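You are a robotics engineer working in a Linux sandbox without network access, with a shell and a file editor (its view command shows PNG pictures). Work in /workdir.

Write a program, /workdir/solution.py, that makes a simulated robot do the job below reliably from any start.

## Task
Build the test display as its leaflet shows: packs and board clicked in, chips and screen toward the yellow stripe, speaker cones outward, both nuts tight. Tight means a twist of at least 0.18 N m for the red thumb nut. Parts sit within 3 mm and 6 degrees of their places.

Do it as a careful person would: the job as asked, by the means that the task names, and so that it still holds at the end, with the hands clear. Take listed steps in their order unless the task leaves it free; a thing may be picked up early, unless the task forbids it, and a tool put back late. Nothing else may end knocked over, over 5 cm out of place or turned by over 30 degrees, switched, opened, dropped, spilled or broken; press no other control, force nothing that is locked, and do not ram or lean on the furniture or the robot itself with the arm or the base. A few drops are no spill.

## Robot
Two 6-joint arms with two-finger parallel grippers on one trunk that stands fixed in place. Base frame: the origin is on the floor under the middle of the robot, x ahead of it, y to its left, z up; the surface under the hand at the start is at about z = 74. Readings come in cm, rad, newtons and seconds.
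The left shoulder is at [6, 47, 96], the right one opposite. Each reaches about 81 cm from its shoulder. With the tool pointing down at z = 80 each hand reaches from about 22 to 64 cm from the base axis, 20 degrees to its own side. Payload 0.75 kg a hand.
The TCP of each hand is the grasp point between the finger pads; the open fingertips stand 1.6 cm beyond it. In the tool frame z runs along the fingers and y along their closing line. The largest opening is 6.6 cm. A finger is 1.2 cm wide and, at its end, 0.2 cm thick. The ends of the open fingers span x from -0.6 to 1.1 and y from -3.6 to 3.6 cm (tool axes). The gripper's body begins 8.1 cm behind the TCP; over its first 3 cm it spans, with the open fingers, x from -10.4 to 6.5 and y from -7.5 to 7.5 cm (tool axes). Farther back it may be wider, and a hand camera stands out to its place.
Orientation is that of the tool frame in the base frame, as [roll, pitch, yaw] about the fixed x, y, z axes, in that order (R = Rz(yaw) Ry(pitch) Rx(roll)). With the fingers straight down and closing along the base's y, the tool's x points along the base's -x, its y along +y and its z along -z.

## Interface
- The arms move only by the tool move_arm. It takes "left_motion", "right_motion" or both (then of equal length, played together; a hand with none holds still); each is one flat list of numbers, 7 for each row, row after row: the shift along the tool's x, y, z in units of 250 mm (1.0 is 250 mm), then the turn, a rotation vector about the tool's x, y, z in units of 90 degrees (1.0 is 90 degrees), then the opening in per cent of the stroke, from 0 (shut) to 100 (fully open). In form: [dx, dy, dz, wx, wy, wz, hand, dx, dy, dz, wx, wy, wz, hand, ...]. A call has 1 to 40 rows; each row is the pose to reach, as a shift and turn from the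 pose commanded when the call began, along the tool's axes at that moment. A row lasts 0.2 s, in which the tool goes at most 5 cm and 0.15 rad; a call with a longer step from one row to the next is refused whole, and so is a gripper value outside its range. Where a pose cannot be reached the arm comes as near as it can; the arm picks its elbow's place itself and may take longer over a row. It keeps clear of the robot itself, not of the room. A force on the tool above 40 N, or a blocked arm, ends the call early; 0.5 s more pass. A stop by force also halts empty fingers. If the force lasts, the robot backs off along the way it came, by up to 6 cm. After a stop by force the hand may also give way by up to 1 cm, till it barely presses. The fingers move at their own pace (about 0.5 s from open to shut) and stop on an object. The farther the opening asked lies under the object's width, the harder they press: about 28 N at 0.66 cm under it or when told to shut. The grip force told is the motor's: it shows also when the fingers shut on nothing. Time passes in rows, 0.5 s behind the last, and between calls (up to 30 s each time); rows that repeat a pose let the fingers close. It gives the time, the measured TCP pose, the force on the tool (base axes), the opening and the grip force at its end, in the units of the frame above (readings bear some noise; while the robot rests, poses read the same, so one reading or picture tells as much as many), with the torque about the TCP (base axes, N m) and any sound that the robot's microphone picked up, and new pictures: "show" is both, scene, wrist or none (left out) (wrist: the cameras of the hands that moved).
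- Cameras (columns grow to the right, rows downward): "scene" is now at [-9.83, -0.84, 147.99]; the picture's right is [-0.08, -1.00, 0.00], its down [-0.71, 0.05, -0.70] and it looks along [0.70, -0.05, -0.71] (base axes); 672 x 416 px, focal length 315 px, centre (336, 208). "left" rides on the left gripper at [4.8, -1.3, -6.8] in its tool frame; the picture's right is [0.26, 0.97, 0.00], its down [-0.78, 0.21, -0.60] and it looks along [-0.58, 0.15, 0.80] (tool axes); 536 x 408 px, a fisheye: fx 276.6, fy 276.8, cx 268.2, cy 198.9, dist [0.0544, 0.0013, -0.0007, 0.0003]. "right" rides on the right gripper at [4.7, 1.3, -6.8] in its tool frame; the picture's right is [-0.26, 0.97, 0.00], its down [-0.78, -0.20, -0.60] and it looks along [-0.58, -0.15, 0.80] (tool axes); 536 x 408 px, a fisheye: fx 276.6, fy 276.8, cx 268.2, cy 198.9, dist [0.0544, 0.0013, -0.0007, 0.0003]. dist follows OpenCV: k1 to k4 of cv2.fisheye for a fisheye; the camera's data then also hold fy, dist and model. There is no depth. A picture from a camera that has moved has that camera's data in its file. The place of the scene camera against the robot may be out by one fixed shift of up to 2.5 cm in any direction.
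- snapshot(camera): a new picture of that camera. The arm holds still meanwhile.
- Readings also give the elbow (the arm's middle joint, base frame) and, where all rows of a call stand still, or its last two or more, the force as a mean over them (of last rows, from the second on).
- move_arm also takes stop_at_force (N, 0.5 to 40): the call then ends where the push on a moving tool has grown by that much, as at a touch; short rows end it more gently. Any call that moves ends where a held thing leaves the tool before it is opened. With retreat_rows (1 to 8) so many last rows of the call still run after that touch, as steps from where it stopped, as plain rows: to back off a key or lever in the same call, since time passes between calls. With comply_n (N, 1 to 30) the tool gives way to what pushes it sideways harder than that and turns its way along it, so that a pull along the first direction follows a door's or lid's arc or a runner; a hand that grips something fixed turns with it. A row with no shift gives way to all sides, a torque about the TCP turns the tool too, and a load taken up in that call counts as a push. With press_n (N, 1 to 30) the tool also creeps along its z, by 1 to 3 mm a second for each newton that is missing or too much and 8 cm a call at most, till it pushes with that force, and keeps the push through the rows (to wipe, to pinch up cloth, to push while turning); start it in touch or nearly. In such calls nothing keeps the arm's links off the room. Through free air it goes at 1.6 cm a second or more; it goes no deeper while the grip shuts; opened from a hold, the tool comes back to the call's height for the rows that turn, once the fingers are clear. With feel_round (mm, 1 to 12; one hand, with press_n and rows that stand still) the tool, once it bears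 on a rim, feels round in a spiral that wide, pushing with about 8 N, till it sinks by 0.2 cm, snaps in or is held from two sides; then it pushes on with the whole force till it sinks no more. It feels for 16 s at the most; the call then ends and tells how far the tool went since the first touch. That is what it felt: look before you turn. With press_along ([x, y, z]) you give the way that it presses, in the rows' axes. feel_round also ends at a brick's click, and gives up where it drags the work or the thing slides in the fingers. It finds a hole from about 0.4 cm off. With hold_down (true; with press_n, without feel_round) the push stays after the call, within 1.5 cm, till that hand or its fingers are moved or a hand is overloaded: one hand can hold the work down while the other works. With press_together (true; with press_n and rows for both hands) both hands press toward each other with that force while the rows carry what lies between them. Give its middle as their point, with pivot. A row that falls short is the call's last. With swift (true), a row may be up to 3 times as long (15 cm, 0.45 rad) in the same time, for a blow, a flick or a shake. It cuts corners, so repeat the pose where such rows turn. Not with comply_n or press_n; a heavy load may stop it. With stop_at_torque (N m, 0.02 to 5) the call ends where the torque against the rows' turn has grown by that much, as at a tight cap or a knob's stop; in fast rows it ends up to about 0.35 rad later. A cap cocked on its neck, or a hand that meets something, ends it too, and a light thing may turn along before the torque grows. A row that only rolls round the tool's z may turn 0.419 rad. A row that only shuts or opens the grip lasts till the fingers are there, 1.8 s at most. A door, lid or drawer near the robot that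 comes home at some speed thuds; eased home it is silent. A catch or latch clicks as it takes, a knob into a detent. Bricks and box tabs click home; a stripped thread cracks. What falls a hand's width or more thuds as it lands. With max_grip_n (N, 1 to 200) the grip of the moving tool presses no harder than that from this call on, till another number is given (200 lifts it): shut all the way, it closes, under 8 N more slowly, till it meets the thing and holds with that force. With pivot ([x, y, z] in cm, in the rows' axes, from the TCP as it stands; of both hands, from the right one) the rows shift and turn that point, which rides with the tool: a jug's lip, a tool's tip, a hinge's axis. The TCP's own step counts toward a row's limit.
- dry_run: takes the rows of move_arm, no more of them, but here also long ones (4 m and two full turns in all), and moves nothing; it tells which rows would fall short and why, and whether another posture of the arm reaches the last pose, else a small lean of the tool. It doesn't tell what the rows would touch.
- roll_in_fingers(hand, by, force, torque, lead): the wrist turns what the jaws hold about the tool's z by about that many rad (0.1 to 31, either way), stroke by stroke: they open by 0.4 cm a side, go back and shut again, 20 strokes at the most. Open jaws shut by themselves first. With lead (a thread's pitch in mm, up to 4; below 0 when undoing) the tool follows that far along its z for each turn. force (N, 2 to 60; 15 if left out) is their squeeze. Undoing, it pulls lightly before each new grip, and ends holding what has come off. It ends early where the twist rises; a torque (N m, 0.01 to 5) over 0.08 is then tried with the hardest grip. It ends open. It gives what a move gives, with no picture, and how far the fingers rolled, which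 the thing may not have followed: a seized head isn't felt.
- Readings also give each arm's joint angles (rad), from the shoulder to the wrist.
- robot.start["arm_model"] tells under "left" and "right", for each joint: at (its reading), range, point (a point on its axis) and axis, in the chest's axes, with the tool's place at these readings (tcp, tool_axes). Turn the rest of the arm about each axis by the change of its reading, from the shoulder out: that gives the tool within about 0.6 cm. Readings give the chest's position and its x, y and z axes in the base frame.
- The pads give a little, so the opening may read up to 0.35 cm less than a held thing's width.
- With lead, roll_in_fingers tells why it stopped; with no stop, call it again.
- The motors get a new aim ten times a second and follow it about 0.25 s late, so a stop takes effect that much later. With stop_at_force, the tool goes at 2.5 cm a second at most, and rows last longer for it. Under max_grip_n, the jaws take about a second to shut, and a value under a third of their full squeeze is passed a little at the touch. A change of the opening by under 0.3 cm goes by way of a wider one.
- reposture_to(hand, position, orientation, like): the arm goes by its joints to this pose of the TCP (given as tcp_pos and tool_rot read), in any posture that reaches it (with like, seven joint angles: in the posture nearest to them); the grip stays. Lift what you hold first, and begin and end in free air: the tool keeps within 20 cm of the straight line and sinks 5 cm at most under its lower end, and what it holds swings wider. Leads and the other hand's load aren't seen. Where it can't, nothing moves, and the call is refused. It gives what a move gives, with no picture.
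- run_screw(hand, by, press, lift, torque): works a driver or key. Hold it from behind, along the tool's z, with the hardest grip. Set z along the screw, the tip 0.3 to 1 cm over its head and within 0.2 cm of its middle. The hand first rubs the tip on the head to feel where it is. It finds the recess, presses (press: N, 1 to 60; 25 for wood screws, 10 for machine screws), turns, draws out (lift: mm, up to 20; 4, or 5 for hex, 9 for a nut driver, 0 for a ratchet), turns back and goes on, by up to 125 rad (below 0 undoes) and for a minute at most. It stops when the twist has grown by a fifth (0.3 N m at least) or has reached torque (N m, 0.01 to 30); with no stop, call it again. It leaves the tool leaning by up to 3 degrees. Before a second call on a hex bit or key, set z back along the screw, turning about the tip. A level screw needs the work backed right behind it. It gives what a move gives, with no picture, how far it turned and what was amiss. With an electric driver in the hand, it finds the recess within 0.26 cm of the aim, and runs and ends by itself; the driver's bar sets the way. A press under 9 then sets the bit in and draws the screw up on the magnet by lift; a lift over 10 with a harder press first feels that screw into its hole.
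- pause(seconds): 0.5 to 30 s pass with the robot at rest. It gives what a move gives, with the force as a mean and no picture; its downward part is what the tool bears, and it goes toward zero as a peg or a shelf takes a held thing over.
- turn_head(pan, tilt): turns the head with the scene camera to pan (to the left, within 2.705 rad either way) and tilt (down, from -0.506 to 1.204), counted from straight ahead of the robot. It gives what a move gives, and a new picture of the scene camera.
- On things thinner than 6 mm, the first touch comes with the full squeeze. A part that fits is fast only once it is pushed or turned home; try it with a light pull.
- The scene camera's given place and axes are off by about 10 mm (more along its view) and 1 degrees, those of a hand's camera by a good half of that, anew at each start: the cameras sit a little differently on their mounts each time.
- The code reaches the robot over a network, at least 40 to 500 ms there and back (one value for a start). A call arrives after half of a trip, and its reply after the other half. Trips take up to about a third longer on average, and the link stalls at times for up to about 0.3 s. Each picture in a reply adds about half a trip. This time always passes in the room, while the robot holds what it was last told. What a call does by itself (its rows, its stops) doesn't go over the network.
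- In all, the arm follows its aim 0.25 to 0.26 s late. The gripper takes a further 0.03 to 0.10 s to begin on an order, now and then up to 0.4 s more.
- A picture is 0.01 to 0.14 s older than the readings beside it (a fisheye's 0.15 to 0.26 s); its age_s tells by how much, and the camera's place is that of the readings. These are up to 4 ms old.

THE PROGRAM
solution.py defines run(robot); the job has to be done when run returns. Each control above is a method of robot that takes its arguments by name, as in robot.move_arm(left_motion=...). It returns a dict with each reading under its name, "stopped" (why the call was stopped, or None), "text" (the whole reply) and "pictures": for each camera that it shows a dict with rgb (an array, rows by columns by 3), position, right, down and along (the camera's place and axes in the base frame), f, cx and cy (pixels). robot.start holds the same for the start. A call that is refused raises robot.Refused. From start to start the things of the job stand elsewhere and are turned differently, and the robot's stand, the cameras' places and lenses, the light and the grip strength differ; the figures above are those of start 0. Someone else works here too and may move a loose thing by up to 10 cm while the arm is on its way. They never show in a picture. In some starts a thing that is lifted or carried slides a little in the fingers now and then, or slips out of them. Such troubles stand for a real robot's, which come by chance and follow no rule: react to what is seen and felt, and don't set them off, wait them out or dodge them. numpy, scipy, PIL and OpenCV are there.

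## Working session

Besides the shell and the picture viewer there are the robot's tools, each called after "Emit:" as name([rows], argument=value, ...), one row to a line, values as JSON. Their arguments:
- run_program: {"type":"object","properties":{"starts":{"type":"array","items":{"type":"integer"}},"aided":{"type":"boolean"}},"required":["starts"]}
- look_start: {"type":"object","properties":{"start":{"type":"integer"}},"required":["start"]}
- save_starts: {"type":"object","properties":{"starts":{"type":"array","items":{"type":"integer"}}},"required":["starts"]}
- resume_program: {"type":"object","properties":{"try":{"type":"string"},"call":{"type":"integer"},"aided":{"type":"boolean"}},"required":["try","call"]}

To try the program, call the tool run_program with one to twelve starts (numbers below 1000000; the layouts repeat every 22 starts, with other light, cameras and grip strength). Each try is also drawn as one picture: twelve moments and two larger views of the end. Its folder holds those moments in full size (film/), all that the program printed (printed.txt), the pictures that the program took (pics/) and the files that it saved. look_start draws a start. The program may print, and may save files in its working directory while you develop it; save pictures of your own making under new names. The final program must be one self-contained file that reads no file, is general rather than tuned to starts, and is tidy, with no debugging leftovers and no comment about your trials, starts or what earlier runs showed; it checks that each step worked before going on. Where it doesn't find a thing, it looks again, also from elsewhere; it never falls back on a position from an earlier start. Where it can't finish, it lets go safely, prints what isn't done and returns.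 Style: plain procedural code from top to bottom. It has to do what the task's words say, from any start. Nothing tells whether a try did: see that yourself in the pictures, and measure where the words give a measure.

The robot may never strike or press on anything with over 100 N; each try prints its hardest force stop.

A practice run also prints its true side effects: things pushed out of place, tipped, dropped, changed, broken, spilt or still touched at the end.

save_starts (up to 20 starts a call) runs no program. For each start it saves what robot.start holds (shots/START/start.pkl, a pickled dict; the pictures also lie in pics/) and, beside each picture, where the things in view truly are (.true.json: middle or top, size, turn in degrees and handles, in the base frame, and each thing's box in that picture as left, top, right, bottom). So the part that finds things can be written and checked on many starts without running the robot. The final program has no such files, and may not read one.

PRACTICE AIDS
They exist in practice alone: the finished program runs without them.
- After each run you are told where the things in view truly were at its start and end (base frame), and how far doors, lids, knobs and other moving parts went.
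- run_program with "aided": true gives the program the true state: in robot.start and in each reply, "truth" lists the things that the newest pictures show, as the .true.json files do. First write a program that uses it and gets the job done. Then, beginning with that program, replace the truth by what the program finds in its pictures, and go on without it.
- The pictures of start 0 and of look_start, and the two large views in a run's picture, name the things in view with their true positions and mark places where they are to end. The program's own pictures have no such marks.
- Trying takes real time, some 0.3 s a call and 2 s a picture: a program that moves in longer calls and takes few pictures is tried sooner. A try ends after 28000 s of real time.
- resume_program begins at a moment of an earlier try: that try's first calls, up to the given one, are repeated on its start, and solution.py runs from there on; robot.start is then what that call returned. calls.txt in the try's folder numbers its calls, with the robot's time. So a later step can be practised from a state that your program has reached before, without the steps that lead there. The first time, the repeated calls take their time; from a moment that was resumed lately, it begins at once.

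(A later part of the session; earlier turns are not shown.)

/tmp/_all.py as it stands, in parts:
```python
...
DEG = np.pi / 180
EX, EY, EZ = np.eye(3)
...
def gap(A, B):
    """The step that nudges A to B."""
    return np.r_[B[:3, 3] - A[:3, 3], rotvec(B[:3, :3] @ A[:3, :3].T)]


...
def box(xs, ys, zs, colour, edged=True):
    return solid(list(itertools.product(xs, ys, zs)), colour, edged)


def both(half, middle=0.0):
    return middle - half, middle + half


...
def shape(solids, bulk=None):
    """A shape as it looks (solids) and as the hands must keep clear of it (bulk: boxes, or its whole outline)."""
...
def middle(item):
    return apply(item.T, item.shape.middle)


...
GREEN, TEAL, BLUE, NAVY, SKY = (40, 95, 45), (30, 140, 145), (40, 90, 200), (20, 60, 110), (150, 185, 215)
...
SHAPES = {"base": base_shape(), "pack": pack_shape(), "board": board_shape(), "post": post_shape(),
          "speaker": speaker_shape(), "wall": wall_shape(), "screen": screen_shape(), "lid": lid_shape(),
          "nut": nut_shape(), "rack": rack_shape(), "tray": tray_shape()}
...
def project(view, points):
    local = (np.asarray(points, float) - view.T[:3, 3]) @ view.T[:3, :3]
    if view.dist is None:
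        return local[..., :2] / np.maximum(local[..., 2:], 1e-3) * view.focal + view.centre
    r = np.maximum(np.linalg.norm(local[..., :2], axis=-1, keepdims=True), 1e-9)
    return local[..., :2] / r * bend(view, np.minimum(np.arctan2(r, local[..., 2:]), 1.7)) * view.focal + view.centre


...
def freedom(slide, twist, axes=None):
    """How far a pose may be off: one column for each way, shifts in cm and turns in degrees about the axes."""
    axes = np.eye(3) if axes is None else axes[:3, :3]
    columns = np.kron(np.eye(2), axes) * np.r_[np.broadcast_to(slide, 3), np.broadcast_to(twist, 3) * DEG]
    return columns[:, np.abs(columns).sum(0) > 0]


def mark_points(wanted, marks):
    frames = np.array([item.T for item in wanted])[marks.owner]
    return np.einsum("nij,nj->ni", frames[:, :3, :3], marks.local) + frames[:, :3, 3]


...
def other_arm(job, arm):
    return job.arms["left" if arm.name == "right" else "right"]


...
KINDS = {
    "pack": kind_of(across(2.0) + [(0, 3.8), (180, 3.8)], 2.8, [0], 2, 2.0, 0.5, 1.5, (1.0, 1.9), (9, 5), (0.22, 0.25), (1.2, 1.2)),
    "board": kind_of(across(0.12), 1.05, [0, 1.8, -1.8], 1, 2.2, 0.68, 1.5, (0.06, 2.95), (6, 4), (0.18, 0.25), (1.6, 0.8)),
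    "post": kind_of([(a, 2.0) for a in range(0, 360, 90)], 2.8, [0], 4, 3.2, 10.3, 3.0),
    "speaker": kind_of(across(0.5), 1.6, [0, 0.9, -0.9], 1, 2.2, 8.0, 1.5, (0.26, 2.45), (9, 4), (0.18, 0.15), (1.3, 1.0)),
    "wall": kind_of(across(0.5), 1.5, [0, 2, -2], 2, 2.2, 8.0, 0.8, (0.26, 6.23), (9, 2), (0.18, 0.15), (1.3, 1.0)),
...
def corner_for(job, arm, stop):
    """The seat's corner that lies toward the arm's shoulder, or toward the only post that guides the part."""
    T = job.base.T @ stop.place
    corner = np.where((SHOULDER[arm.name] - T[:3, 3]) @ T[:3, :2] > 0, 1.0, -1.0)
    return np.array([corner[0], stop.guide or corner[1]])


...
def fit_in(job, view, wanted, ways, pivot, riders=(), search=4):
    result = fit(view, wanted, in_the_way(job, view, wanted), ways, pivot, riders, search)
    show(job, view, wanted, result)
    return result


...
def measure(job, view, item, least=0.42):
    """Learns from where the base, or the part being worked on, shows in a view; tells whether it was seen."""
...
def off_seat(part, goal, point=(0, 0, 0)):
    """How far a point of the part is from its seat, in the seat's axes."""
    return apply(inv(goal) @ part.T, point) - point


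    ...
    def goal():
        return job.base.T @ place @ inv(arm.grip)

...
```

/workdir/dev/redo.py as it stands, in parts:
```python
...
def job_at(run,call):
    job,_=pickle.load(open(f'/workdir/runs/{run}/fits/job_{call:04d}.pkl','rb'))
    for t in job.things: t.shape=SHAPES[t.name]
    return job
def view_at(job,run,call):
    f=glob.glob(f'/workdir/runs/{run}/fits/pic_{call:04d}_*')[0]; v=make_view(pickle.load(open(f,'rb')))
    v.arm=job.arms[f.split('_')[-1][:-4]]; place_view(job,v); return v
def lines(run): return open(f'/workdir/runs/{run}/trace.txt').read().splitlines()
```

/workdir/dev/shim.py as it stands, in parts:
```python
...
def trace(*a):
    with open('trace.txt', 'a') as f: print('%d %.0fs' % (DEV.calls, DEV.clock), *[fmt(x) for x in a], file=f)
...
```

```bash
cd /workdir; cat > dev/t59.py <<'EOF'
import glob,re,sys
for d in sorted(glob.glob('runs/01[78]_*')+glob.glob('runs/02[01]_*')):
    rec={}; mv=None; n=0
    for l in open(d+'/trace.txt'):
        w=l.split()
        if len(w)<3: continue
        if w[2]=='MOVE': mv=w[-4:]; n=0
        if w[2] in('hovering','touched','drawn','redrawn','upright','sunk'): rec[w[2]]=re.findall(r'-?\d+\.?\d*',l.split(w[2])[1])
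        if w[2]=='ATTEMPT':
            if w[3] in sys.argv[1:] and n<2:
                f=lambda k:'%5.1f %5.1f %5.1f'%tuple(map(float,rec[k][:3])) if k in rec else ' '*17
                print(d[6:8],d.split('start')[1].rjust(2),w[3][:2],mv[1][0],mv[2].rjust(3),n,'|',f('touched'),'|',f('redrawn' if 'redrawn' in rec else 'drawn'),'R' if 'redrawn' in rec else ' ','|',f('upright'),rec.get('upright',[0]*6)[5].rjust(5) if 'upright' in rec else '','|',f('sunk'),w[-1][0])
            rec={}; n+=1
EOF
python3 dev/t59.py wall screen
```

```text
17 27 wa l -21 0 |  -4.9  -2.5   1.0 |   1.8   0.9  -2.7 R |   0.8   0.6  -3.4  0.30 |  -0.9  -0.3 -10.3 T
17 27 sc l   7 0 |  -2.1  -2.6  -1.4 |   2.2  -0.9  -3.5   |   2.0  -0.5  -5.4  0.17 |  -0.1  -1.4 -13.2 T
17 28 wa l -14 0 |  -0.8  -2.5  -2.8 |   1.2   1.7  -5.9 R |   1.8   1.1  -8.1  0.25 |   1.3   1.6 -15.3 T
17 28 sc l   0 0 |  -2.3  -4.6  -1.8 |   2.0  -1.9  -4.8 R |   2.2  -1.5  -6.1  0.20 |   1.2  -1.5 -11.3 T
17 29 wa l -21 0 |  -3.4  -1.6  -0.4 |   1.9   0.1  -3.9 R |   1.7   0.2  -5.6  0.17 |   0.4   0.0 -12.8 T
17 29 sc l   7 0 |  -2.6  -3.2  -0.5 |   2.6  -0.5  -5.1 R |   2.9  -0.3  -6.2  0.21 |   1.1  -0.4 -13.4 T
17 30 wa l -21 0 |  -3.0  -2.6   0.3 |   0.7   0.6  -4.5   |   0.9   1.4  -5.8  0.21 |  -0.1   1.3 -11.7 T
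17 30 sc l   7 0 |  -2.2  -3.1   0.3 |   1.7  -0.4  -4.2   |   2.0  -1.4  -4.8  0.56 |  -0.2  -2.1 -14.5 T
17 31 wa l -21 0 |  -2.5  -1.8   0.3 |   1.0   0.7  -5.1   |   1.4   0.6  -5.0  0.14 |  -0.1   0.7 -12.0 T
17 31 sc l  14 0 |  -3.0  -3.2  -1.3 |   1.1  -0.1  -6.5   |   1.4   0.3  -6.9  0.03 |   0.4   0.2 -15.1 T
17 32 wa l -35 0 |  -1.6  -3.0  -1.2 |   0.2   1.4  -8.0 R |   1.0   1.7  -6.9  0.19 |  -0.1   1.7 -17.3 T
17 32 sc l -21 0 |  -0.9  -2.8  -3.3 |   0.7   0.0  -5.6   |   1.2  -0.8  -5.5  0.07 |   0.4   0.6 -11.7 T
17 34 wa l -14 0 |  -1.9  -2.5  -2.6 |   1.2   1.6  -4.6 R |   1.6   1.5  -5.5  0.23 |   0.2   1.5 -13.8 T
17 34 sc l   0 0 |  -2.9  -2.3  -0.6 |   2.9   1.0  -3.5 R |   1.7   0.1  -6.6  0.53 |  -0.1   0.0 -13.0 T
17 37 wa l -21 0 |  -2.9  -0.8  -0.4 |   1.0  -0.8  -4.1   |   1.7  -0.8  -5.4 -0.14 |   0.7  -0.5 -13.4 T
17 37 sc l   7 0 |  -3.8  -4.0  -0.9 |   3.5  -1.1  -3.7 R |   1.9  -1.5  -7.1  0.06 |   0.1  -0.9 -14.1 T
17 39 wa l -42 0 |  -3.3  -2.7   1.3 |   0.8   0.6  -5.0   |   0.8   0.6  -5.1 -0.06 |  -0.1   0.7 -12.5 T
17 39 sc r  21 0 |  -4.1  -2.3   1.2 |   0.5   2.1  -5.7 R |   0.8   0.7  -4.8 -0.15 |  -0.9   0.4 -10.8 T
17 40 wa l -42 0 |  -2.4  -1.0   0.2 |   1.9  -1.3  -3.5   |   2.5  -0.8  -3.8 -0.17 |   0.6  -0.2 -11.7 T
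17 40 sc r   7 0 |  -1.4  -1.2  -0.9 |   0.7  -0.6  -4.3   |   1.8   0.5  -5.2 -0.35 |  -0.6  -0.7 -12.8 T
17 42 wa l -28 0 |  -3.5  -2.9   0.9 |   0.5   0.1  -4.4   |   1.0   0.8  -5.4  0.32 |   0.1   1.1 -12.4 T
17 42 sc l  14 0 |  -1.6  -3.2  -0.4 |   2.8  -0.0  -6.5   |   2.8   0.1  -7.2  0.17 |   1.1  -0.5 -13.0 T
18 24 wa l -21 0 |  -0.6  -0.1  -0.9 |   1.8   1.2  -5.6   |   2.5   1.2  -6.1  0.08 |   0.9   1.5 -12.6 T
18 24 sc l   7 0 |  -1.0  -1.2  -5.7 |   1.1   0.0  -5.9   |  -0.1   1.7  -4.3  0.43 |  -2.1   3.1  -6.6 F
18 24 sc l   7 1 |  -2.0  -3.0  -1.2 |   1.1   1.0  -5.0   |   2.1   0.5  -6.8  0.15 |  -0.8  -1.0 -13.5 T
18 41 wa l -21 0 |  -0.9  -1.0  -3.4 |   1.0   0.9  -5.1   |   1.7   0.8  -5.4  0.15 |   0.2   0.7 -15.1 T
18 41 sc l   7 0 |   0.1  -1.6  -1.0 |   1.7  -0.2  -5.0   |   2.3   0.1  -6.2  0.06 |   0.7   0.0 -16.2 T
18 43 wa l -14 0 |  -2.8  -2.3  -0.4 |   1.1   0.0  -6.4   |   1.4  -0.0  -7.8  0.06 |   0.5  -0.3 -13.7 T
18 43 sc l   0 0 |  -4.2  -1.5  -0.1 |  -1.2  -0.6  -1.4   |  -0.9  -0.8  -1.1 -0.11 |  -3.6  -1.5  -1.7 F
18 43 sc l   0 1 |  -1.7  -1.2  -0.6 |   2.2   1.5  -3.5   |   2.3   0.6  -5.9  0.39 |   0.2  -0.3 -10.3 T
18 44 wa l -14 0 |  -2.7  -2.6  -0.7 |   1.9  -0.7  -6.0   |   1.7  -0.8  -7.3  0.07 |   0.6  -0.5 -13.1 T
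18 44 sc l   0 0 |  -2.4  -3.8  -0.4 |   2.1  -0.8  -4.6 R |   1.4  -1.8  -5.9  0.13 |  -0.3  -2.7 -11.2 T
18 45 wa l -21 0 |  -2.0  -0.8  -1.5 |   0.8   0.8  -5.5   |   1.1   1.4  -6.0  0.35 |  -0.2   1.0 -12.7 T
18 45 sc l   7 0 |  -2.2  -1.3  -0.1 |   3.1  -1.0  -3.0   |   2.6  -0.8  -5.9  0.23 |   0.7  -0.7 -14.1 T
18 47 wa l -42 0 |  -0.0  -1.8  -2.5 |   0.9   0.6  -4.9   |   1.5   0.9  -6.3  0.20 |  -0.7   0.8 -13.2 T
18 47 sc l  28 0 |  -3.5  -3.2   2.3 |   2.0  -3.3  -0.8 R |   2.3  -3.3  -4.2 -0.30 |   1.1  -3.1  -9.1 F
18 47 sc l  28 1 |  -2.0  -2.4   0.1 |   2.7  -1.4  -3.2 R |   2.6  -1.0  -6.4 -0.02 |   1.2  -1.0 -12.6 T
18 48 wa l -21 0 |  -3.9  -3.4   1.7 |   1.1  -0.7  -5.9   |   1.4  -0.3  -3.4  0.01 |  -1.0  -1.0 -11.4 T
18 48 sc l   7 0 |  -2.5  -1.1  -0.8 |   2.9  -1.0  -3.2 R |   2.8  -0.9  -6.7  0.07 |   1.1  -1.1 -14.2 T
18 49 wa l -21 0 |  -1.6  -2.7  -0.8 |   1.3   1.1  -4.8   |   1.8   1.2  -5.4  0.30 |   0.6   1.4 -12.9 T
18 49 sc l   7 0 |  -1.5  -2.4  -2.0 |   3.0  -0.5  -3.7 R |   2.7  -0.3  -6.5  0.25 |   0.9  -0.5 -13.0 T
18 57 wa l -21 0 |  -0.9  -1.4  -3.0 |   1.6   1.3  -6.1   |   1.9   1.1  -7.8 -0.00 |  -0.1   1.0 -16.9 T
18 57 sc l   7 0 |  -1.6  -3.3  -0.9 |   2.5  -0.7  -3.9   |   2.6  -0.2  -6.3  0.28 |   1.4  -0.5 -12.4 T
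18 58 wa l -14 0 |  -2.6  -1.7  -0.2 |   1.0   1.2  -5.5   |   1.5   1.4  -6.1  0.26 |  -0.1   0.2 -11.2 T
18 58 sc l   0 0 |  -4.1  -1.8  -1.7 |   3.2   1.9  -5.3 R |   2.5   0.7  -7.7  0.43 |  -0.0   0.5 -12.7 T
18 60 wa l -50 0 |  -3.8  -1.4  -0.5 |   2.4  -1.3  -3.8 R |   2.1  -0.8  -6.7  0.19 |   1.1  -0.7 -13.4 T
18 60 sc r  28 0 |  -3.6  -1.5   0.8 |  -0.1  -0.2  -4.0   |   0.8   1.8  -5.8 -0.11 |  -0.3   0.1 -11.4 T
20 46 wa l -21 0 |  -2.7  -1.9   0.8 |   1.4  -3.4  -1.6 R |   2.2   2.4  -6.4  0.02 |  -0.7   2.5 -12.7 T
20 46 sc l   7 0 |  -1.6  -1.9  -0.0 |   1.9  -0.4  -3.9   |   2.2  -0.3  -6.3  0.04 |   0.3  -1.0 -12.1 T
20 50 wa l -14 0 |  -4.1  -1.6  -0.3 |   0.8   0.1  -4.1   |   1.5   0.1  -5.4  0.10 |  -0.2  -0.1 -12.0 T
20 50 sc l   0 0 |   0.0  -2.8  -1.0 |   1.8  -0.4  -4.5   |   2.5   0.1  -6.7  0.21 |   1.6  -1.8 -12.3 T
20 51 wa l -21 0 |  -4.3  -1.6  -1.4 |   0.9  -1.0  -4.3   |   1.7  -1.2  -6.5  0.07 |   1.1  -1.2 -13.9 T
20 51 sc l   7 0 |  -2.0  -3.8  -1.4 |   2.1  -0.0  -4.0 R |   2.5  -0.6  -6.7  0.36 |   0.3  -1.8 -15.1 T
20 52 wa l -21 0 |  -1.9  -2.7  -0.5 |   1.2   0.9  -3.6 R |   1.1  -0.2  -4.1  0.37 |  -0.8  -1.1  -9.9 T
20 52 sc l   7 0 |  -4.3  -2.8   0.9 |   2.2   0.6  -2.5 R |   1.6   0.2  -4.5  0.21 |  -0.8  -0.3 -12.0 T
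20 53 wa l -21 0 |  -3.3  -1.7  -2.1 |   1.9  -1.3  -3.2 R |   1.8  -1.6  -3.1  0.30 |   1.3  -6.4  -9.2 F
20 53 wa l -21 1 |  -2.2  -2.5  -0.3 |   1.6  -0.3  -4.0   |   2.1   0.1  -4.8  0.22 |  -0.1   0.1 -10.7 T
20 53 sc l  14 0 |  -0.8  -0.4  -2.7 |   0.5   1.9  -7.4   |   1.7   1.9  -8.3  0.30 |  -0.1   0.8 -13.9 T
20 54 wa l -35 0 |  -2.6  -2.5   0.3 |   0.6   1.4  -7.0 R |   1.2   0.9  -6.2  0.10 |  -0.1   1.5 -15.3 T
20 54 sc l  21 0 |  -2.1  -2.7  -0.8 |   2.1  -0.8  -6.9   |   2.3  -0.8  -7.5  0.10 |   1.7  -0.7 -13.9 T
20 55 wa l -21 0 |  -2.3  -1.8  -0.7 |   1.3   1.0  -5.1   |   1.1   0.7  -6.1  0.23 |  -0.6   0.8 -14.2 T
20 55 sc l  14 0 |  -2.7  -1.6   0.6 |   1.6   0.6  -5.2   |   1.9   0.1  -5.0  0.31 |   1.0   0.8 -12.9 T
20 56 wa l -14 0 |  -2.5  -2.7  -0.8 |   1.2   1.0  -4.5   |   1.3   1.1  -4.9  0.34 |  -0.2   0.2 -12.5 T
20 56 sc l   0 0 |  -2.3  -2.8  -0.6 |   1.7   0.5  -5.0   |   2.1   0.8  -7.1  0.07 |   0.9  -0.1 -14.3 T
20 59 wa l -21 0 |  -1.5  -2.8  -1.7 |   1.3  -1.3  -4.7   |   0.5  -2.1  -1.4  0.10 |  -2.1   0.4  -5.0 F
20 59 wa l -21 1 |  -0.7  -0.3  -4.0 |   0.9   1.2  -5.0   |   2.0   1.4  -6.1  0.38 |   1.4   1.4 -14.6 T
20 59 sc l   7 0 |  -2.5  -3.8   0.9 |   2.2  -1.2  -5.1   |   2.4  -1.6  -5.5  0.41 |   0.5  -2.2 -11.2 T
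20 62 wa l -42 0 |  -1.4  -3.0   3.4 |   0.9   0.6  -5.6   |   1.8   0.4  -4.2  0.18 |   1.1   0.9 -14.1 T
20 62 sc r   7 0 |  -3.0  -0.7  -0.4 |   1.2   0.4  -5.2   |   1.6   0.6  -6.0 -0.22 |  -0.2  -0.8 -12.4 T
20 70 wa l -21 0 |  -3.3  -2.0   0.1 |   1.5   0.2  -5.3 R |   1.7   0.2  -5.3  0.04 |   0.7   0.4 -11.8 T
20 70 sc l   7 0 |  -2.9  -3.4  -1.6 |   4.0  -2.1  -2.8 R |   3.0  -2.0  -5.9 -0.06 |   1.1  -2.3 -12.6 T
21 61 wa l -42 0 |  -0.3  -1.5  -3.1 |   1.4   0.4  -5.8   |   1.9   0.5  -6.5  0.18 |   1.2   0.7 -13.9 T
21 61 sc r  21 0 |  -1.5  -2.6  -1.4 |   0.6   0.1  -4.8   |   1.5   0.7  -5.5 -0.08 |   0.2   0.8 -12.6 T
21 63 wa l -21 0 |  -1.9  -2.2  -0.8 |   1.1   0.2  -4.4   |   1.7   0.4  -6.6  0.09 |   1.1   0.7 -13.7 T
21 63 sc l   7 0 |  -0.8  -2.1  -1.8 |   3.8  -2.0  -2.9 R |   3.4  -2.2  -2.8 -0.17 |   1.9  -5.7  -6.0 F
21 63 sc l   7 1 |  -2.6  -1.6  -0.6 |   1.3  -0.5  -2.3   |  -0.6  -1.1  -0.7  0.76 |  -4.6  -0.2  -7.2 F
21 69 wa l -42 0 |  -1.9  -3.1   0.6 |   0.6   0.2  -5.1   |   0.9   0.9  -4.5  0.12 |   0.1   0.9 -10.8 T
21 69 sc l  28 0 |  -2.4  -2.7  -1.0 |   0.5   0.9  -5.5   |   1.3   0.7  -6.0  0.04 |  -0.3   0.2 -11.4 T
21 71 wa l -21 0 |  -2.6  -3.1   1.2 |   1.2   1.0  -5.1   |   1.6   1.1  -5.8  0.39 |  -0.3   0.4 -12.9 T
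21 71 sc l   7 0 |  -2.6  -1.9   0.8 |   3.4   0.1  -3.0 R |   2.0  -0.2  -4.8  0.15 |  -0.5  -0.3 -11.3 T
21 74 wa l -21 0 |  -3.9  -2.5   0.7 |   0.5  -0.9  -4.3   |   0.3  -1.7  -1.1  0.21 |  -2.9   1.9  -5.2 F
21 74 wa l -21 1 |  -2.0  -2.2  -0.7 |   1.6  -0.4  -4.4   |   1.1  -0.8  -2.3  0.54 |  -4.0   4.0  -7.5 F
21 76 wa l -35 0 |  -1.2  -2.9  -3.0 |   0.4  -0.6  -3.9 R |  -0.9  -2.0  -0.9  0.46 |  -2.3  -1.6  -2.2 F
21 76 wa l -35 1 |  -0.3  -2.6  -1.5 |   0.6   0.9  -5.6   |   1.3   2.0  -7.9  0.19 |   0.7   2.1 -16.5 T
21 76 sc l -21 0 |  -2.9  -2.7   2.3 |   0.5  -0.3  -2.6   |   0.5   0.3  -3.2  0.25 |  -0.7   0.3 -11.1 T
21 78 wa l -14 0 |  -3.5  -2.1  -0.3 |   2.1  -1.2  -4.6 R |   1.9  -1.3  -4.9  0.04 |  -0.6  -1.2 -10.7 T
21 78 sc l   0 0 |  -1.6  -2.1  -1.2 |   1.9  -0.0  -4.6   |   2.2  -0.1  -5.7  0.25 |   1.4  -1.4 -12.1 T
21 82 wa l -42 0 |  -2.9  -2.1  -1.1 |   1.2  -1.0  -4.6   |   1.8  -0.8  -6.1 -0.19 |   0.7  -0.3 -12.6 T
21 82 sc r  28 0 |  -2.5  -0.6  -0.5 |   1.7  -0.6  -5.5 R |   2.2   0.4  -4.5  0.18 |  -1.8   0.8  -7.7 F
21 82 sc r  28 1 |  -3.3  -3.9   0.8 |   1.5   0.5  -5.9   |   2.2   1.8  -5.5 -0.42 |  -0.8   2.3  -7.6 F
21 92 wa l -21 0 |  -3.8  -3.2  -0.8 |   1.2  -0.6  -5.9   |   1.8  -0.2  -7.4  0.16 |  -0.9  -0.4 -13.2 T
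21 92 sc l   7 0 |  -3.0  -2.3  -0.0 |   2.2  -0.9  -4.3   |   2.4  -1.3  -6.3  0.13 |   0.9  -1.1 -14.4 T
```

```bash
cd /workdir; python3 fv.py 021_start74 2 2.5 640 328_wall 346_wall 021_start82:441_screen 021_start82:472_screen
```

```text
4 tiles
```

View /workdir/v/m.png

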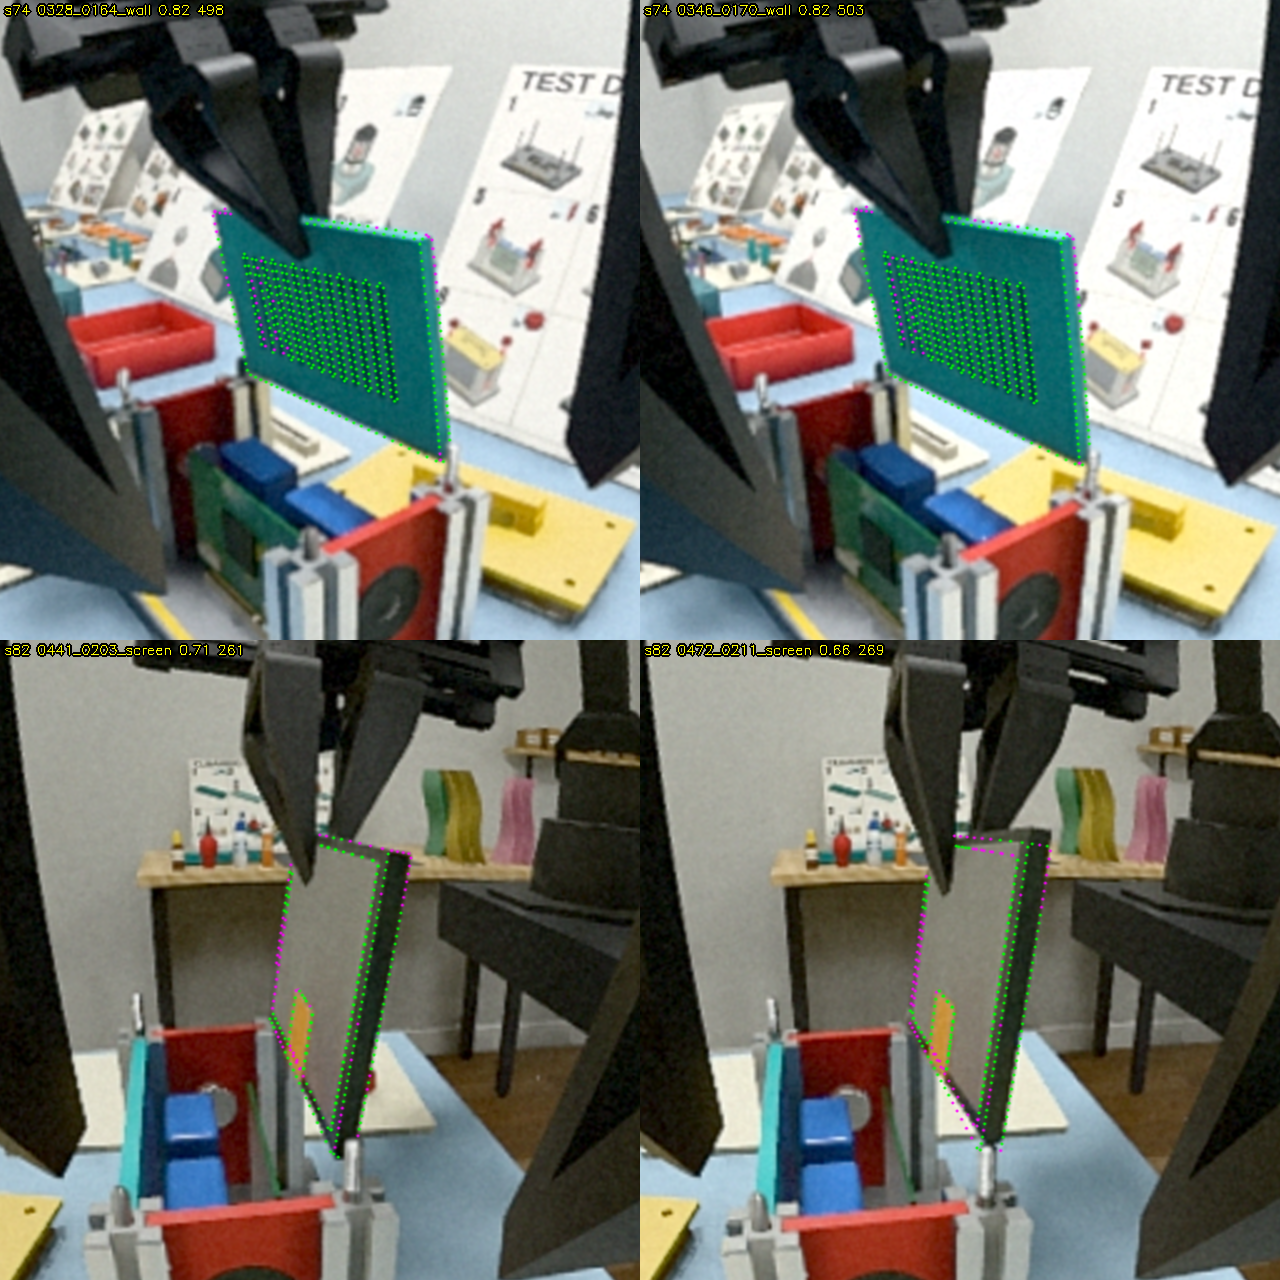

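```bash
cd /workdir; cat dev/redo.py; cat dev/shim.py | head -90; sed -n 1,124p src/e_calib.py
```

```text
exec(open('/workdir/dev/lib.py').read())
import sys,re
def show(*a): pass
LOG=[]
def trace(*a): LOG.append(a)
def job_at(run,call):
    job,_=pickle.load(open(f'/workdir/runs/{run}/fits/job_{call:04d}.pkl','rb'))
    for t in job.things: t.shape=SHAPES[t.name]
    return job
def view_at(job,run,call):
    f=glob.glob(f'/workdir/runs/{run}/fits/pic_{call:04d}_*')[0]; v=make_view(pickle.load(open(f,'rb')))
    v.arm=job.arms[f.split('_')[-1][:-4]]; place_view(job,v); return v
def lines(run): return open(f'/workdir/runs/{run}/trace.txt').read().splitlines()


# ======================= DEV SHIM =======================
import os, pickle, time, json, sys
np.set_printoptions(precision=2, suppress=True, linewidth=220)
DEV = Record(calls=0, clock=0.0, shown=0, t0=time.time(), pic=None, start=int(os.getcwd().split('start')[-1].split('_')[0]) if 'start' in os.getcwd() else -1, quiet=False, truth={})
LIMIT = 2600
def fmt(a):
    if isinstance(a, (float, np.floating)): return '%.2f' % a
    if isinstance(a, np.ndarray): return '[' + ' '.join('%.2f' % x if abs(x) < 10 else '%.1f' % x for x in a.ravel()) + ']'
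    return str(a)
def trace(*a):
    with open('trace.txt', 'a') as f: print('%d %.0fs' % (DEV.calls, DEV.clock), *[fmt(x) for x in a], file=f)
def show(job, view, wanted, result):
    if DEV.quiet: return
    os.makedirs('fits', exist_ok=True); DEV.shown += 1
    m = getattr(result, 'marks', None); px = np.zeros((0, 2)); q = np.zeros(0)
    if m is not None:
        F = np.array([i.T for i in wanted])[m.owner]; px = project(view, np.einsum('nij,nj->ni', F[:, :3, :3], m.local) + F[:, :3, 3]); q = result.quality
    name = 'fits/%04d_%04d_%s.pkl' % (DEV.calls, DEV.shown, wanted[0].name)
    pickle.dump(dict(px=px.astype(np.float32), q=q.astype(np.float32), score=result.score, count=result.count, T=view.T, pic=getattr(view, 'file', None), centre=project(view, apply(wanted[0].T, wanted[0].shape.middle)),
                     wanted=[(t.name, t.T) for t in wanted], arm=getattr(getattr(view, 'arm', None), 'name', 'scene'), widths={h: a.width for h, a in job.arms.items()}), open(name, 'wb'))
_make_view = make_view
def make_view(picture):
    view = _make_view(picture); view.file = picture.get('file'); return view
def _wrap(robot):
    def method(name):
        def go(**kw):
            if DEV.clock > LIMIT: raise TimeoutError('dev limit')
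            reply = getattr(robot, name)(**kw)
            DEV.calls += 1; DEV.clock = reply.get('clock', DEV.clock)
            for cam, p in reply.get('pictures', {}).items():
                os.makedirs('fits', exist_ok=True); p['file'] = os.path.abspath('fits/pic_%04d_%s.pkl' % (DEV.calls, cam)); pickle.dump(p, open(p['file'], 'wb'))
            if 'truth' in reply: DEV.truth = reply['truth']
            odd = {k: v for k, v in kw.items() if not k.endswith('_motion')}
            with open('log.txt', 'a') as f: f.write('#%d %s %s rows=%s\n%s\n' % (DEV.calls, name, odd, [len(v) // 7 for k, v in kw.items() if k.endswith('_motion')], reply['text']))
            if reply.get('stopped'): trace('STOPPED', reply['stopped'])
            for l in reply['text'].splitlines():
                if 'heard' in l or 'out of reach' in l: trace(l[:30], l[-90:] if len(l) > 120 else l[30:])
            return reply
        return go
    return Record(start=robot.start, Refused=robot.Refused, **{n: method(n) for n in 'move_arm snapshot dry_run roll_in_fingers reposture_to pause turn_head'.split()})
def Corner(job, arm, seat, foot, corner):
    part = arm.held
    return ' '.join(fmt(x) for x in (off_seat(part, job.base.T @ seat, foot) * 10 * np.r_[corner, 1] - [0, 0, KINDS[part.name].drop * 10], gap(job.base.T @ seat, part.T)[3:] / DEG, arm.width))
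def dump_job(job, path):
    robot, job.robot = job.robot, None; keep = [(t, t.shape) for t in job.things if t.name in SHAPES]
    for a in job.arms.values(): a.lens.rgb = np.broadcast_to(np.uint8(0), a.lens.rgb.shape[:2] + (1,)); a.lens.light = None
    for t, _ in keep: t.shape = None
    pickle.dump((job, DEV.calls), open(path, 'wb')); job.robot = robot
    for t, s in keep: t.shape = s
_take_view = take_view
def take_view(job, arm):
    view = _take_view(job, arm); dump_job(job, 'fits/job_%04d.pkl' % DEV.calls); return view
def checkpoint(job, label):
    dump_job(job, 'state_%04d.pkl' % DEV.calls)
def restore(path, robot):
    job, DEV.calls = pickle.load(open(path, 'rb')); job.robot = robot
    job.__dict__.setdefault("side", job.base.T[1,3]+33 if job.base else 200)
    for t in job.things: t.shape = SHAPES.get(t.name, t.shape)
    return job
NAMES = {'screen panel': 'screen', 'back wall': 'wall', 'display lid': 'lid', 'slotted post': 'post', 'speaker plate': 'speaker', 'driver board': 'board', 'battery pack': 'pack', 'red thumb nut': 'nut', 'display base': 'base', 'post board': 'tray', 'panel rack': 'rack'}
def true_things(tr):
    out = []
    for x in tr:
        n = NAMES.get(x['name'])
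        if n:
            c = x['centre']; T = pose([c[0], c[1], c[2] - x['size'][2] / 2 if n not in ('tray', 'rack', 'base') else 74], rot(EZ * (x['yaw'] + 90) * DEG))
            out.append(thing(n, SHAPES[n], T @ (shift(x=-.32) if n == 'speaker' else shift(x=.1) if n == 'board' else np.eye(4)))); out[-1].tilt = x['tilt']
    return out
def seed(s):
    import glob
    tr = []
    for f in glob.glob(f'/workdir/shots/{s % 22}/**/*.true.json', recursive=True):
        for x in json.load(open(f))['things']:
            if not any(x['name'] == y['name'] and x['centre'] == y['centre'] for y in tr): tr.append(x)
    T = true_things(tr); get = lambda n: [t for t in T if t.name == n]
    def add(n, P): T.append(thing(n, SHAPES[n], pose(np.r_[P[:2, 3], 74], P[:3, :3]))); T[-1].tilt = 0
    if not get('base'): add('base', pose({8: (40.5, .5, 74), 21: (40.5, 10.5, 74)}[s % 22]))
    if not get('rack'): add('rack', get('screen')[0].T @ shift(10.5))
    if not get('tray'): add('tray', pose(np.mean([t.T[:3, 3] for t in get('post')], 0), get('post')[0].T[:3, :3]) @ shift(-7.75))
    return T


# ----------------------------------------------------------------------------------------------
# What is not known exactly, in one Kalman filter. For each arm: six joint offsets, a shift of the
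# shoulder, the camera's mount, and an error of the present posture. Then the loose base's place on
# the table, and the pose of the part being worked on (in the hand's frame while it is held)
# ----------------------------------------------------------------------------------------------
POSTURE_DOUBT = np.r_[[0.07] * 3, [0.16 * DEG] * 3]
ARM_DOUBT = np.r_[np.array([2.0, 0.8, 0.8, 2.0, 2.0, 2.2]) * DEG, 1.5, 1.5, 0.5, [0.45] * 3, [0.45 * DEG] * 3, POSTURE_DOUBT]
SPAN = {"left": np.arange(0, 21), "right": np.arange(21, 42)}
BASE, PART, UNKNOWNS = np.arange(42, 45), np.arange(45, 51), 51
ON_TABLE = np.eye(6)[:, [0, 1, 5]]


def make_arm(hand, reply):
    T = read_pose(reply, hand)
    q = inverse(hand, T)
    lens = make_view(reply["pictures"][hand])
    return Record(name=hand, errors=np.zeros(21), q=q, aim=q, play=np.zeros(6), load=np.zeros(6), opening=100.0,
                  width=reply[hand + "_gripper_width"], lens=lens, mount=inv(T) @ lens.T, held=None, grip=None)


def make_job(robot):
    return Record(robot=robot, arms={hand: make_arm(hand, robot.start) for hand in HANDS}, things=[], seated={}, done=[],
                  doubt=np.diag(np.r_[ARM_DOUBT, ARM_DOUBT, np.zeros(9)] ** 2), base=None, part=None, move=None,
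                  back=200.0, side=200.0, tray=None, spots=[], scene_shift=np.zeros(3), heard="")


def group_of(job, carrier):
    return [carrier] + [t for t in job.things if t.home is carrier]


def other_arm(job, arm):
    return job.arms["left" if arm.name == "right" else "right"]


def holder_of(job, part):
    return next((arm for arm in job.arms.values() if arm.held is part), None)


def tool_at(arm, q, errors=None):
    errors = arm.errors if errors is None else errors
    return nudge(pose(errors[6:9]) @ forward(arm.name, q + errors[:6])[0], errors[15:])


def tool_of(arm):
    return tool_at(arm, arm.q)


def joints_for(arm, T):
    return inverse(arm.name, pose(-arm.errors[6:9]) @ nudge(T, -arm.errors[15:])) - arm.errors[:6]


def mount_of(arm, errors=None):
    return nudge(arm.mount, (arm.errors if errors is None else errors)[9:15])


def loosen(job, span, ways, keep=1.0):
    """Adds to the doubt about some unknowns, keeping a share of what was known of them."""
    job.doubt[span] *= keep
    job.doubt[:, span] *= keep
    job.doubt[np.ix_(span, span)] += ways @ ways.T


def note_posture(job, arm, q):
    keep = np.exp(-norm(q - arm.q) / 0.9)
    arm.q, arm.errors = q, np.r_[arm.errors[:15], arm.errors[15:] * keep]
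    loosen(job, SPAN[arm.name][15:], np.diag(POSTURE_DOUBT) * np.sqrt(1 - keep * keep), keep)
    if arm.held:
        arm.held.T = tool_of(arm) @ arm.grip


def jostle_base(job, slide, twist):
    loosen(job, BASE, np.diag([slide, slide, twist * DEG]))


def attend(job, part, ways, pivot=None):
    """Makes this the part being worked on; it may be off by the ways, turning about the pivot."""
    holder = holder_of(job, part)
    origin = (holder.grip if holder else part.T)[:3, 3]
    lever = np.zeros(3) if pivot is None else origin - pivot
    job.part = part
    loosen(job, PART, np.vstack([ways[:3] + np.cross(ways[3:].T, lever).T, ways[3:]]), 0.0)


def pose_if(job, item, step):
    """Where a thing or a hand would be if the unknowns were changed by the step."""
    def tool(arm):
        return tool_at(arm, arm.q, arm.errors + step[SPAN[arm.name]])

    if item.name in HANDS:
        return tool(item)
    if item is job.base:
        return nudge(item.T, ON_TABLE @ step[BASE])
    holder = holder_of(job, item)
    return tool(holder) @ nudge(holder.grip, step[PART]) if holder else nudge(item.T, step[PART])


def doubt_in_view(job, arm, item):
    """How a thing's seeming pose in the arm's camera answers to the unknowns, and the ways in which it may be off."""
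    def seen(step):
        return camera @ inv(pose_if(job, arm, step) @ mount_of(arm, arm.errors + step[SPAN[arm.name]])) @ pose_if(job, item, step)

    camera = tool_of(arm) @ mount_of(arm)
    here = seen(np.zeros(UNKNOWNS))
    response = np.array([gap(here, seen(step)) for step in np.eye(UNKNOWNS) * 1e-4]).T * 1e4
    return response, np.linalg.cholesky(response @ job.doubt @ response.T + np.diag([0.01] * 3 + [0.03 * DEG] * 3) ** 2)


def learn(job, response, ways, result, worth):
    """Updates the unknowns from a fit, which counts for so many independent marks at the most."""
    information, share = np.linalg.inv(result.spread), min(1.0, worth / result.count)
    spread = np.linalg.inv(share * information + (1 - share) * np.eye(6))
    gain = job.doubt @ response.T @ np.linalg.inv(ways).T
    step = gain @ spread @ information @ result.values * share
    job.doubt = job.doubt - gain @ (np.eye(6) - spread) @ gain.T
    carry_along([t for t in group_of(job, job.base) if t is not job.part], nudge(job.base.T, ON_TABLE @ step[BASE]))
    if job.part and not holder_of(job, job.part):
        carry_along(group_of(job, job.part), nudge(job.part.T, step[PART]))
    for arm in job.arms.values():
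        arm.errors = arm.errors + step[SPAN[arm.name]]
        if arm.held:
            arm.grip = nudge(arm.grip, step[PART])
            arm.held.T = tool_of(arm) @ arm.grip
```

```bash
cd /workdir; cat > dev/t60.py <<'EOF'
exec(open('/workdir/dev/redo.py').read())
PLAIN=shape([box(both(0.26), both(6.23), (0, 7.9), TEAL)])
def one(run,call,name,pic=False):
    out=[]; ims=[]
    for form in (SHAPES[name],PLAIN) if name=='wall' else (SHAPES[name],):
        job=job_at(run,call); view=view_at(job,run,call); arm=other_arm(job,view.arm); part=arm.held; part.shape=form
        measure(job,view,job.base); seat=job.base.T@job.move.goal.place; corner=corner_for(job,arm,job.move.goal); foot=np.r_[KINDS[name].foot*corner,0]; far=foot*[1,-1,1]
        r=fit_in(job,view,[part],freedom(0.4,3),middle(part))
        out.append('%.2f foot %s far %s rot %s'%(r.score,(off_seat(part,seat,foot)*10*np.r_[corner,1]-[0,0,80]).round(1),(off_seat(part,seat,far)*10*np.r_[corner,1]-[0,0,80]).round(1),(gap(seat,part.T)[3:]/DEG).round(1)))
        if pic:
            px=project(view,mark_points([part],r.marks)); s=5; im=cv2.resize(view.rgb.astype(np.uint8)[...,::-1],None,fx=s,fy=s,interpolation=cv2.INTER_CUBIC)
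            for p,q in zip(px,r.quality): cv2.circle(im,tuple(int(x) for x in np.rint(((p+.5)*s-.5)*16)),16,(0,255,0) if q>.4 else (255,0,255),-1,cv2.LINE_AA,4)
            ims.append(cv2.rotate(cv2.getRectSubPix(im,(700,800),tuple(float(round(x*s)) for x in project(view,middle(part)-EZ))),cv2.ROTATE_180))
    print(run,call,*out,sep=' | ')
    if pic: cv2.imwrite('v/m.png',np.hstack(ims))
for d in sorted(glob.glob('runs/02[01]_*')):
    run=d[5:]; L=[l for l in lines(run)]
    k=[i for i,l in enumerate(L) if 'MOVE back wall' in l]
    if not k: continue
    l=[l for l in L[k[0]:] if ' hover 0' in l][0]; one(run,int(l.split()[0])-1,'wall',run=='021_start74')
EOF
python3 dev/t60.py
```

```text
020_start46 | 341 | 0.88 foot [-1.3 -0.8  0.4] far [-1.6 -0.8 -0.3] rot [  0.4 -11.3   0.1] | 0.70 foot [-0.4 -1.1  1.6] far [-0.2 -1.1  0.2] rot [  0.7 -11.5  -0.2]
020_start50 | 403 | 0.85 foot [ 0.4 -1.8  5. ] far [-0.6 -1.7  9.2] rot [-1.8 -9.   0.6] | 0.78 foot [ 0.5 -1.9  5.2] far [-0.6 -1.9  9.4] rot [-1.8 -9.2  0.6]
020_start51 | 439 | 0.86 foot [-2.2 -2.3  3.3] far [-3.  -2.3  7.7] rot [-1.9 -9.4  0.5] | 0.64 foot [-1.8 -2.7  3.8] far [-2.2 -2.6  8.1] rot [-1.9 -9.9  0.4]
020_start52 | 348 | 0.84 foot [-1.9 -2.6  4.3] far [-1.8 -2.5  8.9] rot [-2.2 -9.5  0.1] | 0.71 foot [-1.9 -2.6  4.5] far [-1.9 -2.6  9. ] rot [-2.1 -9.6  0.2]
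020_start53 | 349 | 0.86 foot [-1.4 -1.7  5. ] far [-2.4 -1.6  8.8] rot [-1.8 -9.2  0.6] | 0.73 foot [-1.4 -1.7  5.2] far [-2.5 -1.7  8.9] rot [-1.7 -9.4  0.7]
020_start54 | 385 | 0.91 foot [-1.7 -1.2  0.3] far [-2.5 -1.2  5. ] rot [-2.1 -9.2  0.6] | 0.77 foot [-1.6 -1.7  0.6] far [-2.1 -1.6  5.4] rot [-2.1 -9.8  0.4]
020_start55 | 327 | 0.85 foot [-0.9 -0.5  3.9] far [-1.3 -0.4  9. ] rot [-2.4 -8.9  0.4] | 0.58 foot [ 1.3 -2.1  5.5] far [ 1.1 -2.  10.7] rot [ -2.4 -11.1   0.3]
020_start56 | 378 | 0.81 foot [ 0.8 -1.6  4.9] far [-0.2 -1.5  9.3] rot [-2.  -9.3  0.6] | 0.65 foot [ 2.  -2.   5.7] far [ 0.2 -1.9  9.8] rot [-1.8 -9.7  0.9]
020_start59 | 371 | 0.80 foot [-1.1 -0.5  5. ] far [-2.1 -0.5  8.6] rot [-1.7 -9.   0.6] | 0.79 foot [-1.1 -0.9  5.3] far [-1.9 -0.9  8.9] rot [-1.7 -9.3  0.5]
020_start62 | 388 | 0.90 foot [-2.6 -2.4  3.9] far [-2.8 -2.3  8.5] rot [-2.2 -8.6  0.2] | 0.77 foot [-2.6 -2.5  4.1] far [-2.7 -2.4  8.7] rot [-2.2 -8.9  0.2]
020_start70 | 530 | 0.81 foot [-2.4 -1.8  5.4] far [-2.3 -1.8  9.7] rot [-2.  -9.3  0.1] | 0.55 foot [-2.3 -0.7  6. ] far [-4.1 -0.6  8.6] rot [-1.1 -7.7  0.9]
021_start61 | 355 | 0.74 foot [-1.5 -1.9  5.1] far [-1.5 -1.8  8.7] rot [-1.6 -9.2  0.1] | 0.71 foot [-1.5 -1.9  5.4] far [-1.6 -1.9  8.7] rot [-1.5 -9.5  0.1]
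021_start63 | 387 | 0.85 foot [-2.4 -1.4  6.2] far [-2.2 -1.3 10.6] rot [-2.1 -9.4  0. ] | 0.58 foot [-2.3 -1.2  6.5] far [-2.6 -1.1 10.4] rot [-1.9 -9.2  0.3]
021_start69 | 437 | 0.86 foot [-2.  -0.8  2.9] far [-2.7 -0.7  7.2] rot [-2.  -9.2  0.5] | 0.78 foot [-2.  -1.2  3. ] far [-2.8 -1.1  7.4] rot [-2.1 -9.7  0.5]
021_start71 | 324 | 0.88 foot [-1.8 -3.1  5.8] far [-2.5 -3.  10.4] rot [-2.1 -9.3  0.5] | 0.71 foot [-1.7 -3.2  6. ] far [-2.5 -3.1 10.6] rot [-2.1 -9.7  0.6]
021_start74 | 327 | 0.82 foot [-2.  -0.6  3.3] far [-2.7 -0.5  8.1] rot [-2.3 -9.2  0.5] | 0.78 foot [-2.  -0.9  3.6] far [-2.5 -0.8  8.3] rot [-2.3 -9.5  0.4]
021_start76 | 394 | 0.88 foot [-1.2 -1.4  3.7] far [-1.7 -1.2  8.8] rot [-2.3 -9.1  0.4] | 0.78 foot [-0.8 -1.9  4.2] far [-1.2 -1.8  9.3] rot [-2.3 -9.8  0.4]
021_start78 | 392 | 0.84 foot [0.7 0.1 5.6] far [0.1 0.2 9.8] rot [-1.8 -9.   0.4] | 0.66 foot [ 1.8 -0.4  6.5] far [ 1.  -0.4 10.4] rot [-1.7 -9.4  0.5]
021_start82 | 413 | 0.85 foot [-1.5 -1.   5.1] far [-2.2 -1.   8.6] rot [-1.7 -9.1  0.4] | 0.70 foot [-1.6 -1.6  5.3] far [-2.  -1.5  9. ] rot [-1.7 -9.8  0.3]
021_start92 | 448 | 0.86 foot [-1.9 -1.5  3.8] far [-2.  -1.4  8.7] rot [-2.4 -9.   0.2] | 0.60 foot [-1.7 -1.8  4.1] far [-1.6 -1.7  9.1] rot [-2.4 -9.5  0.1]
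```

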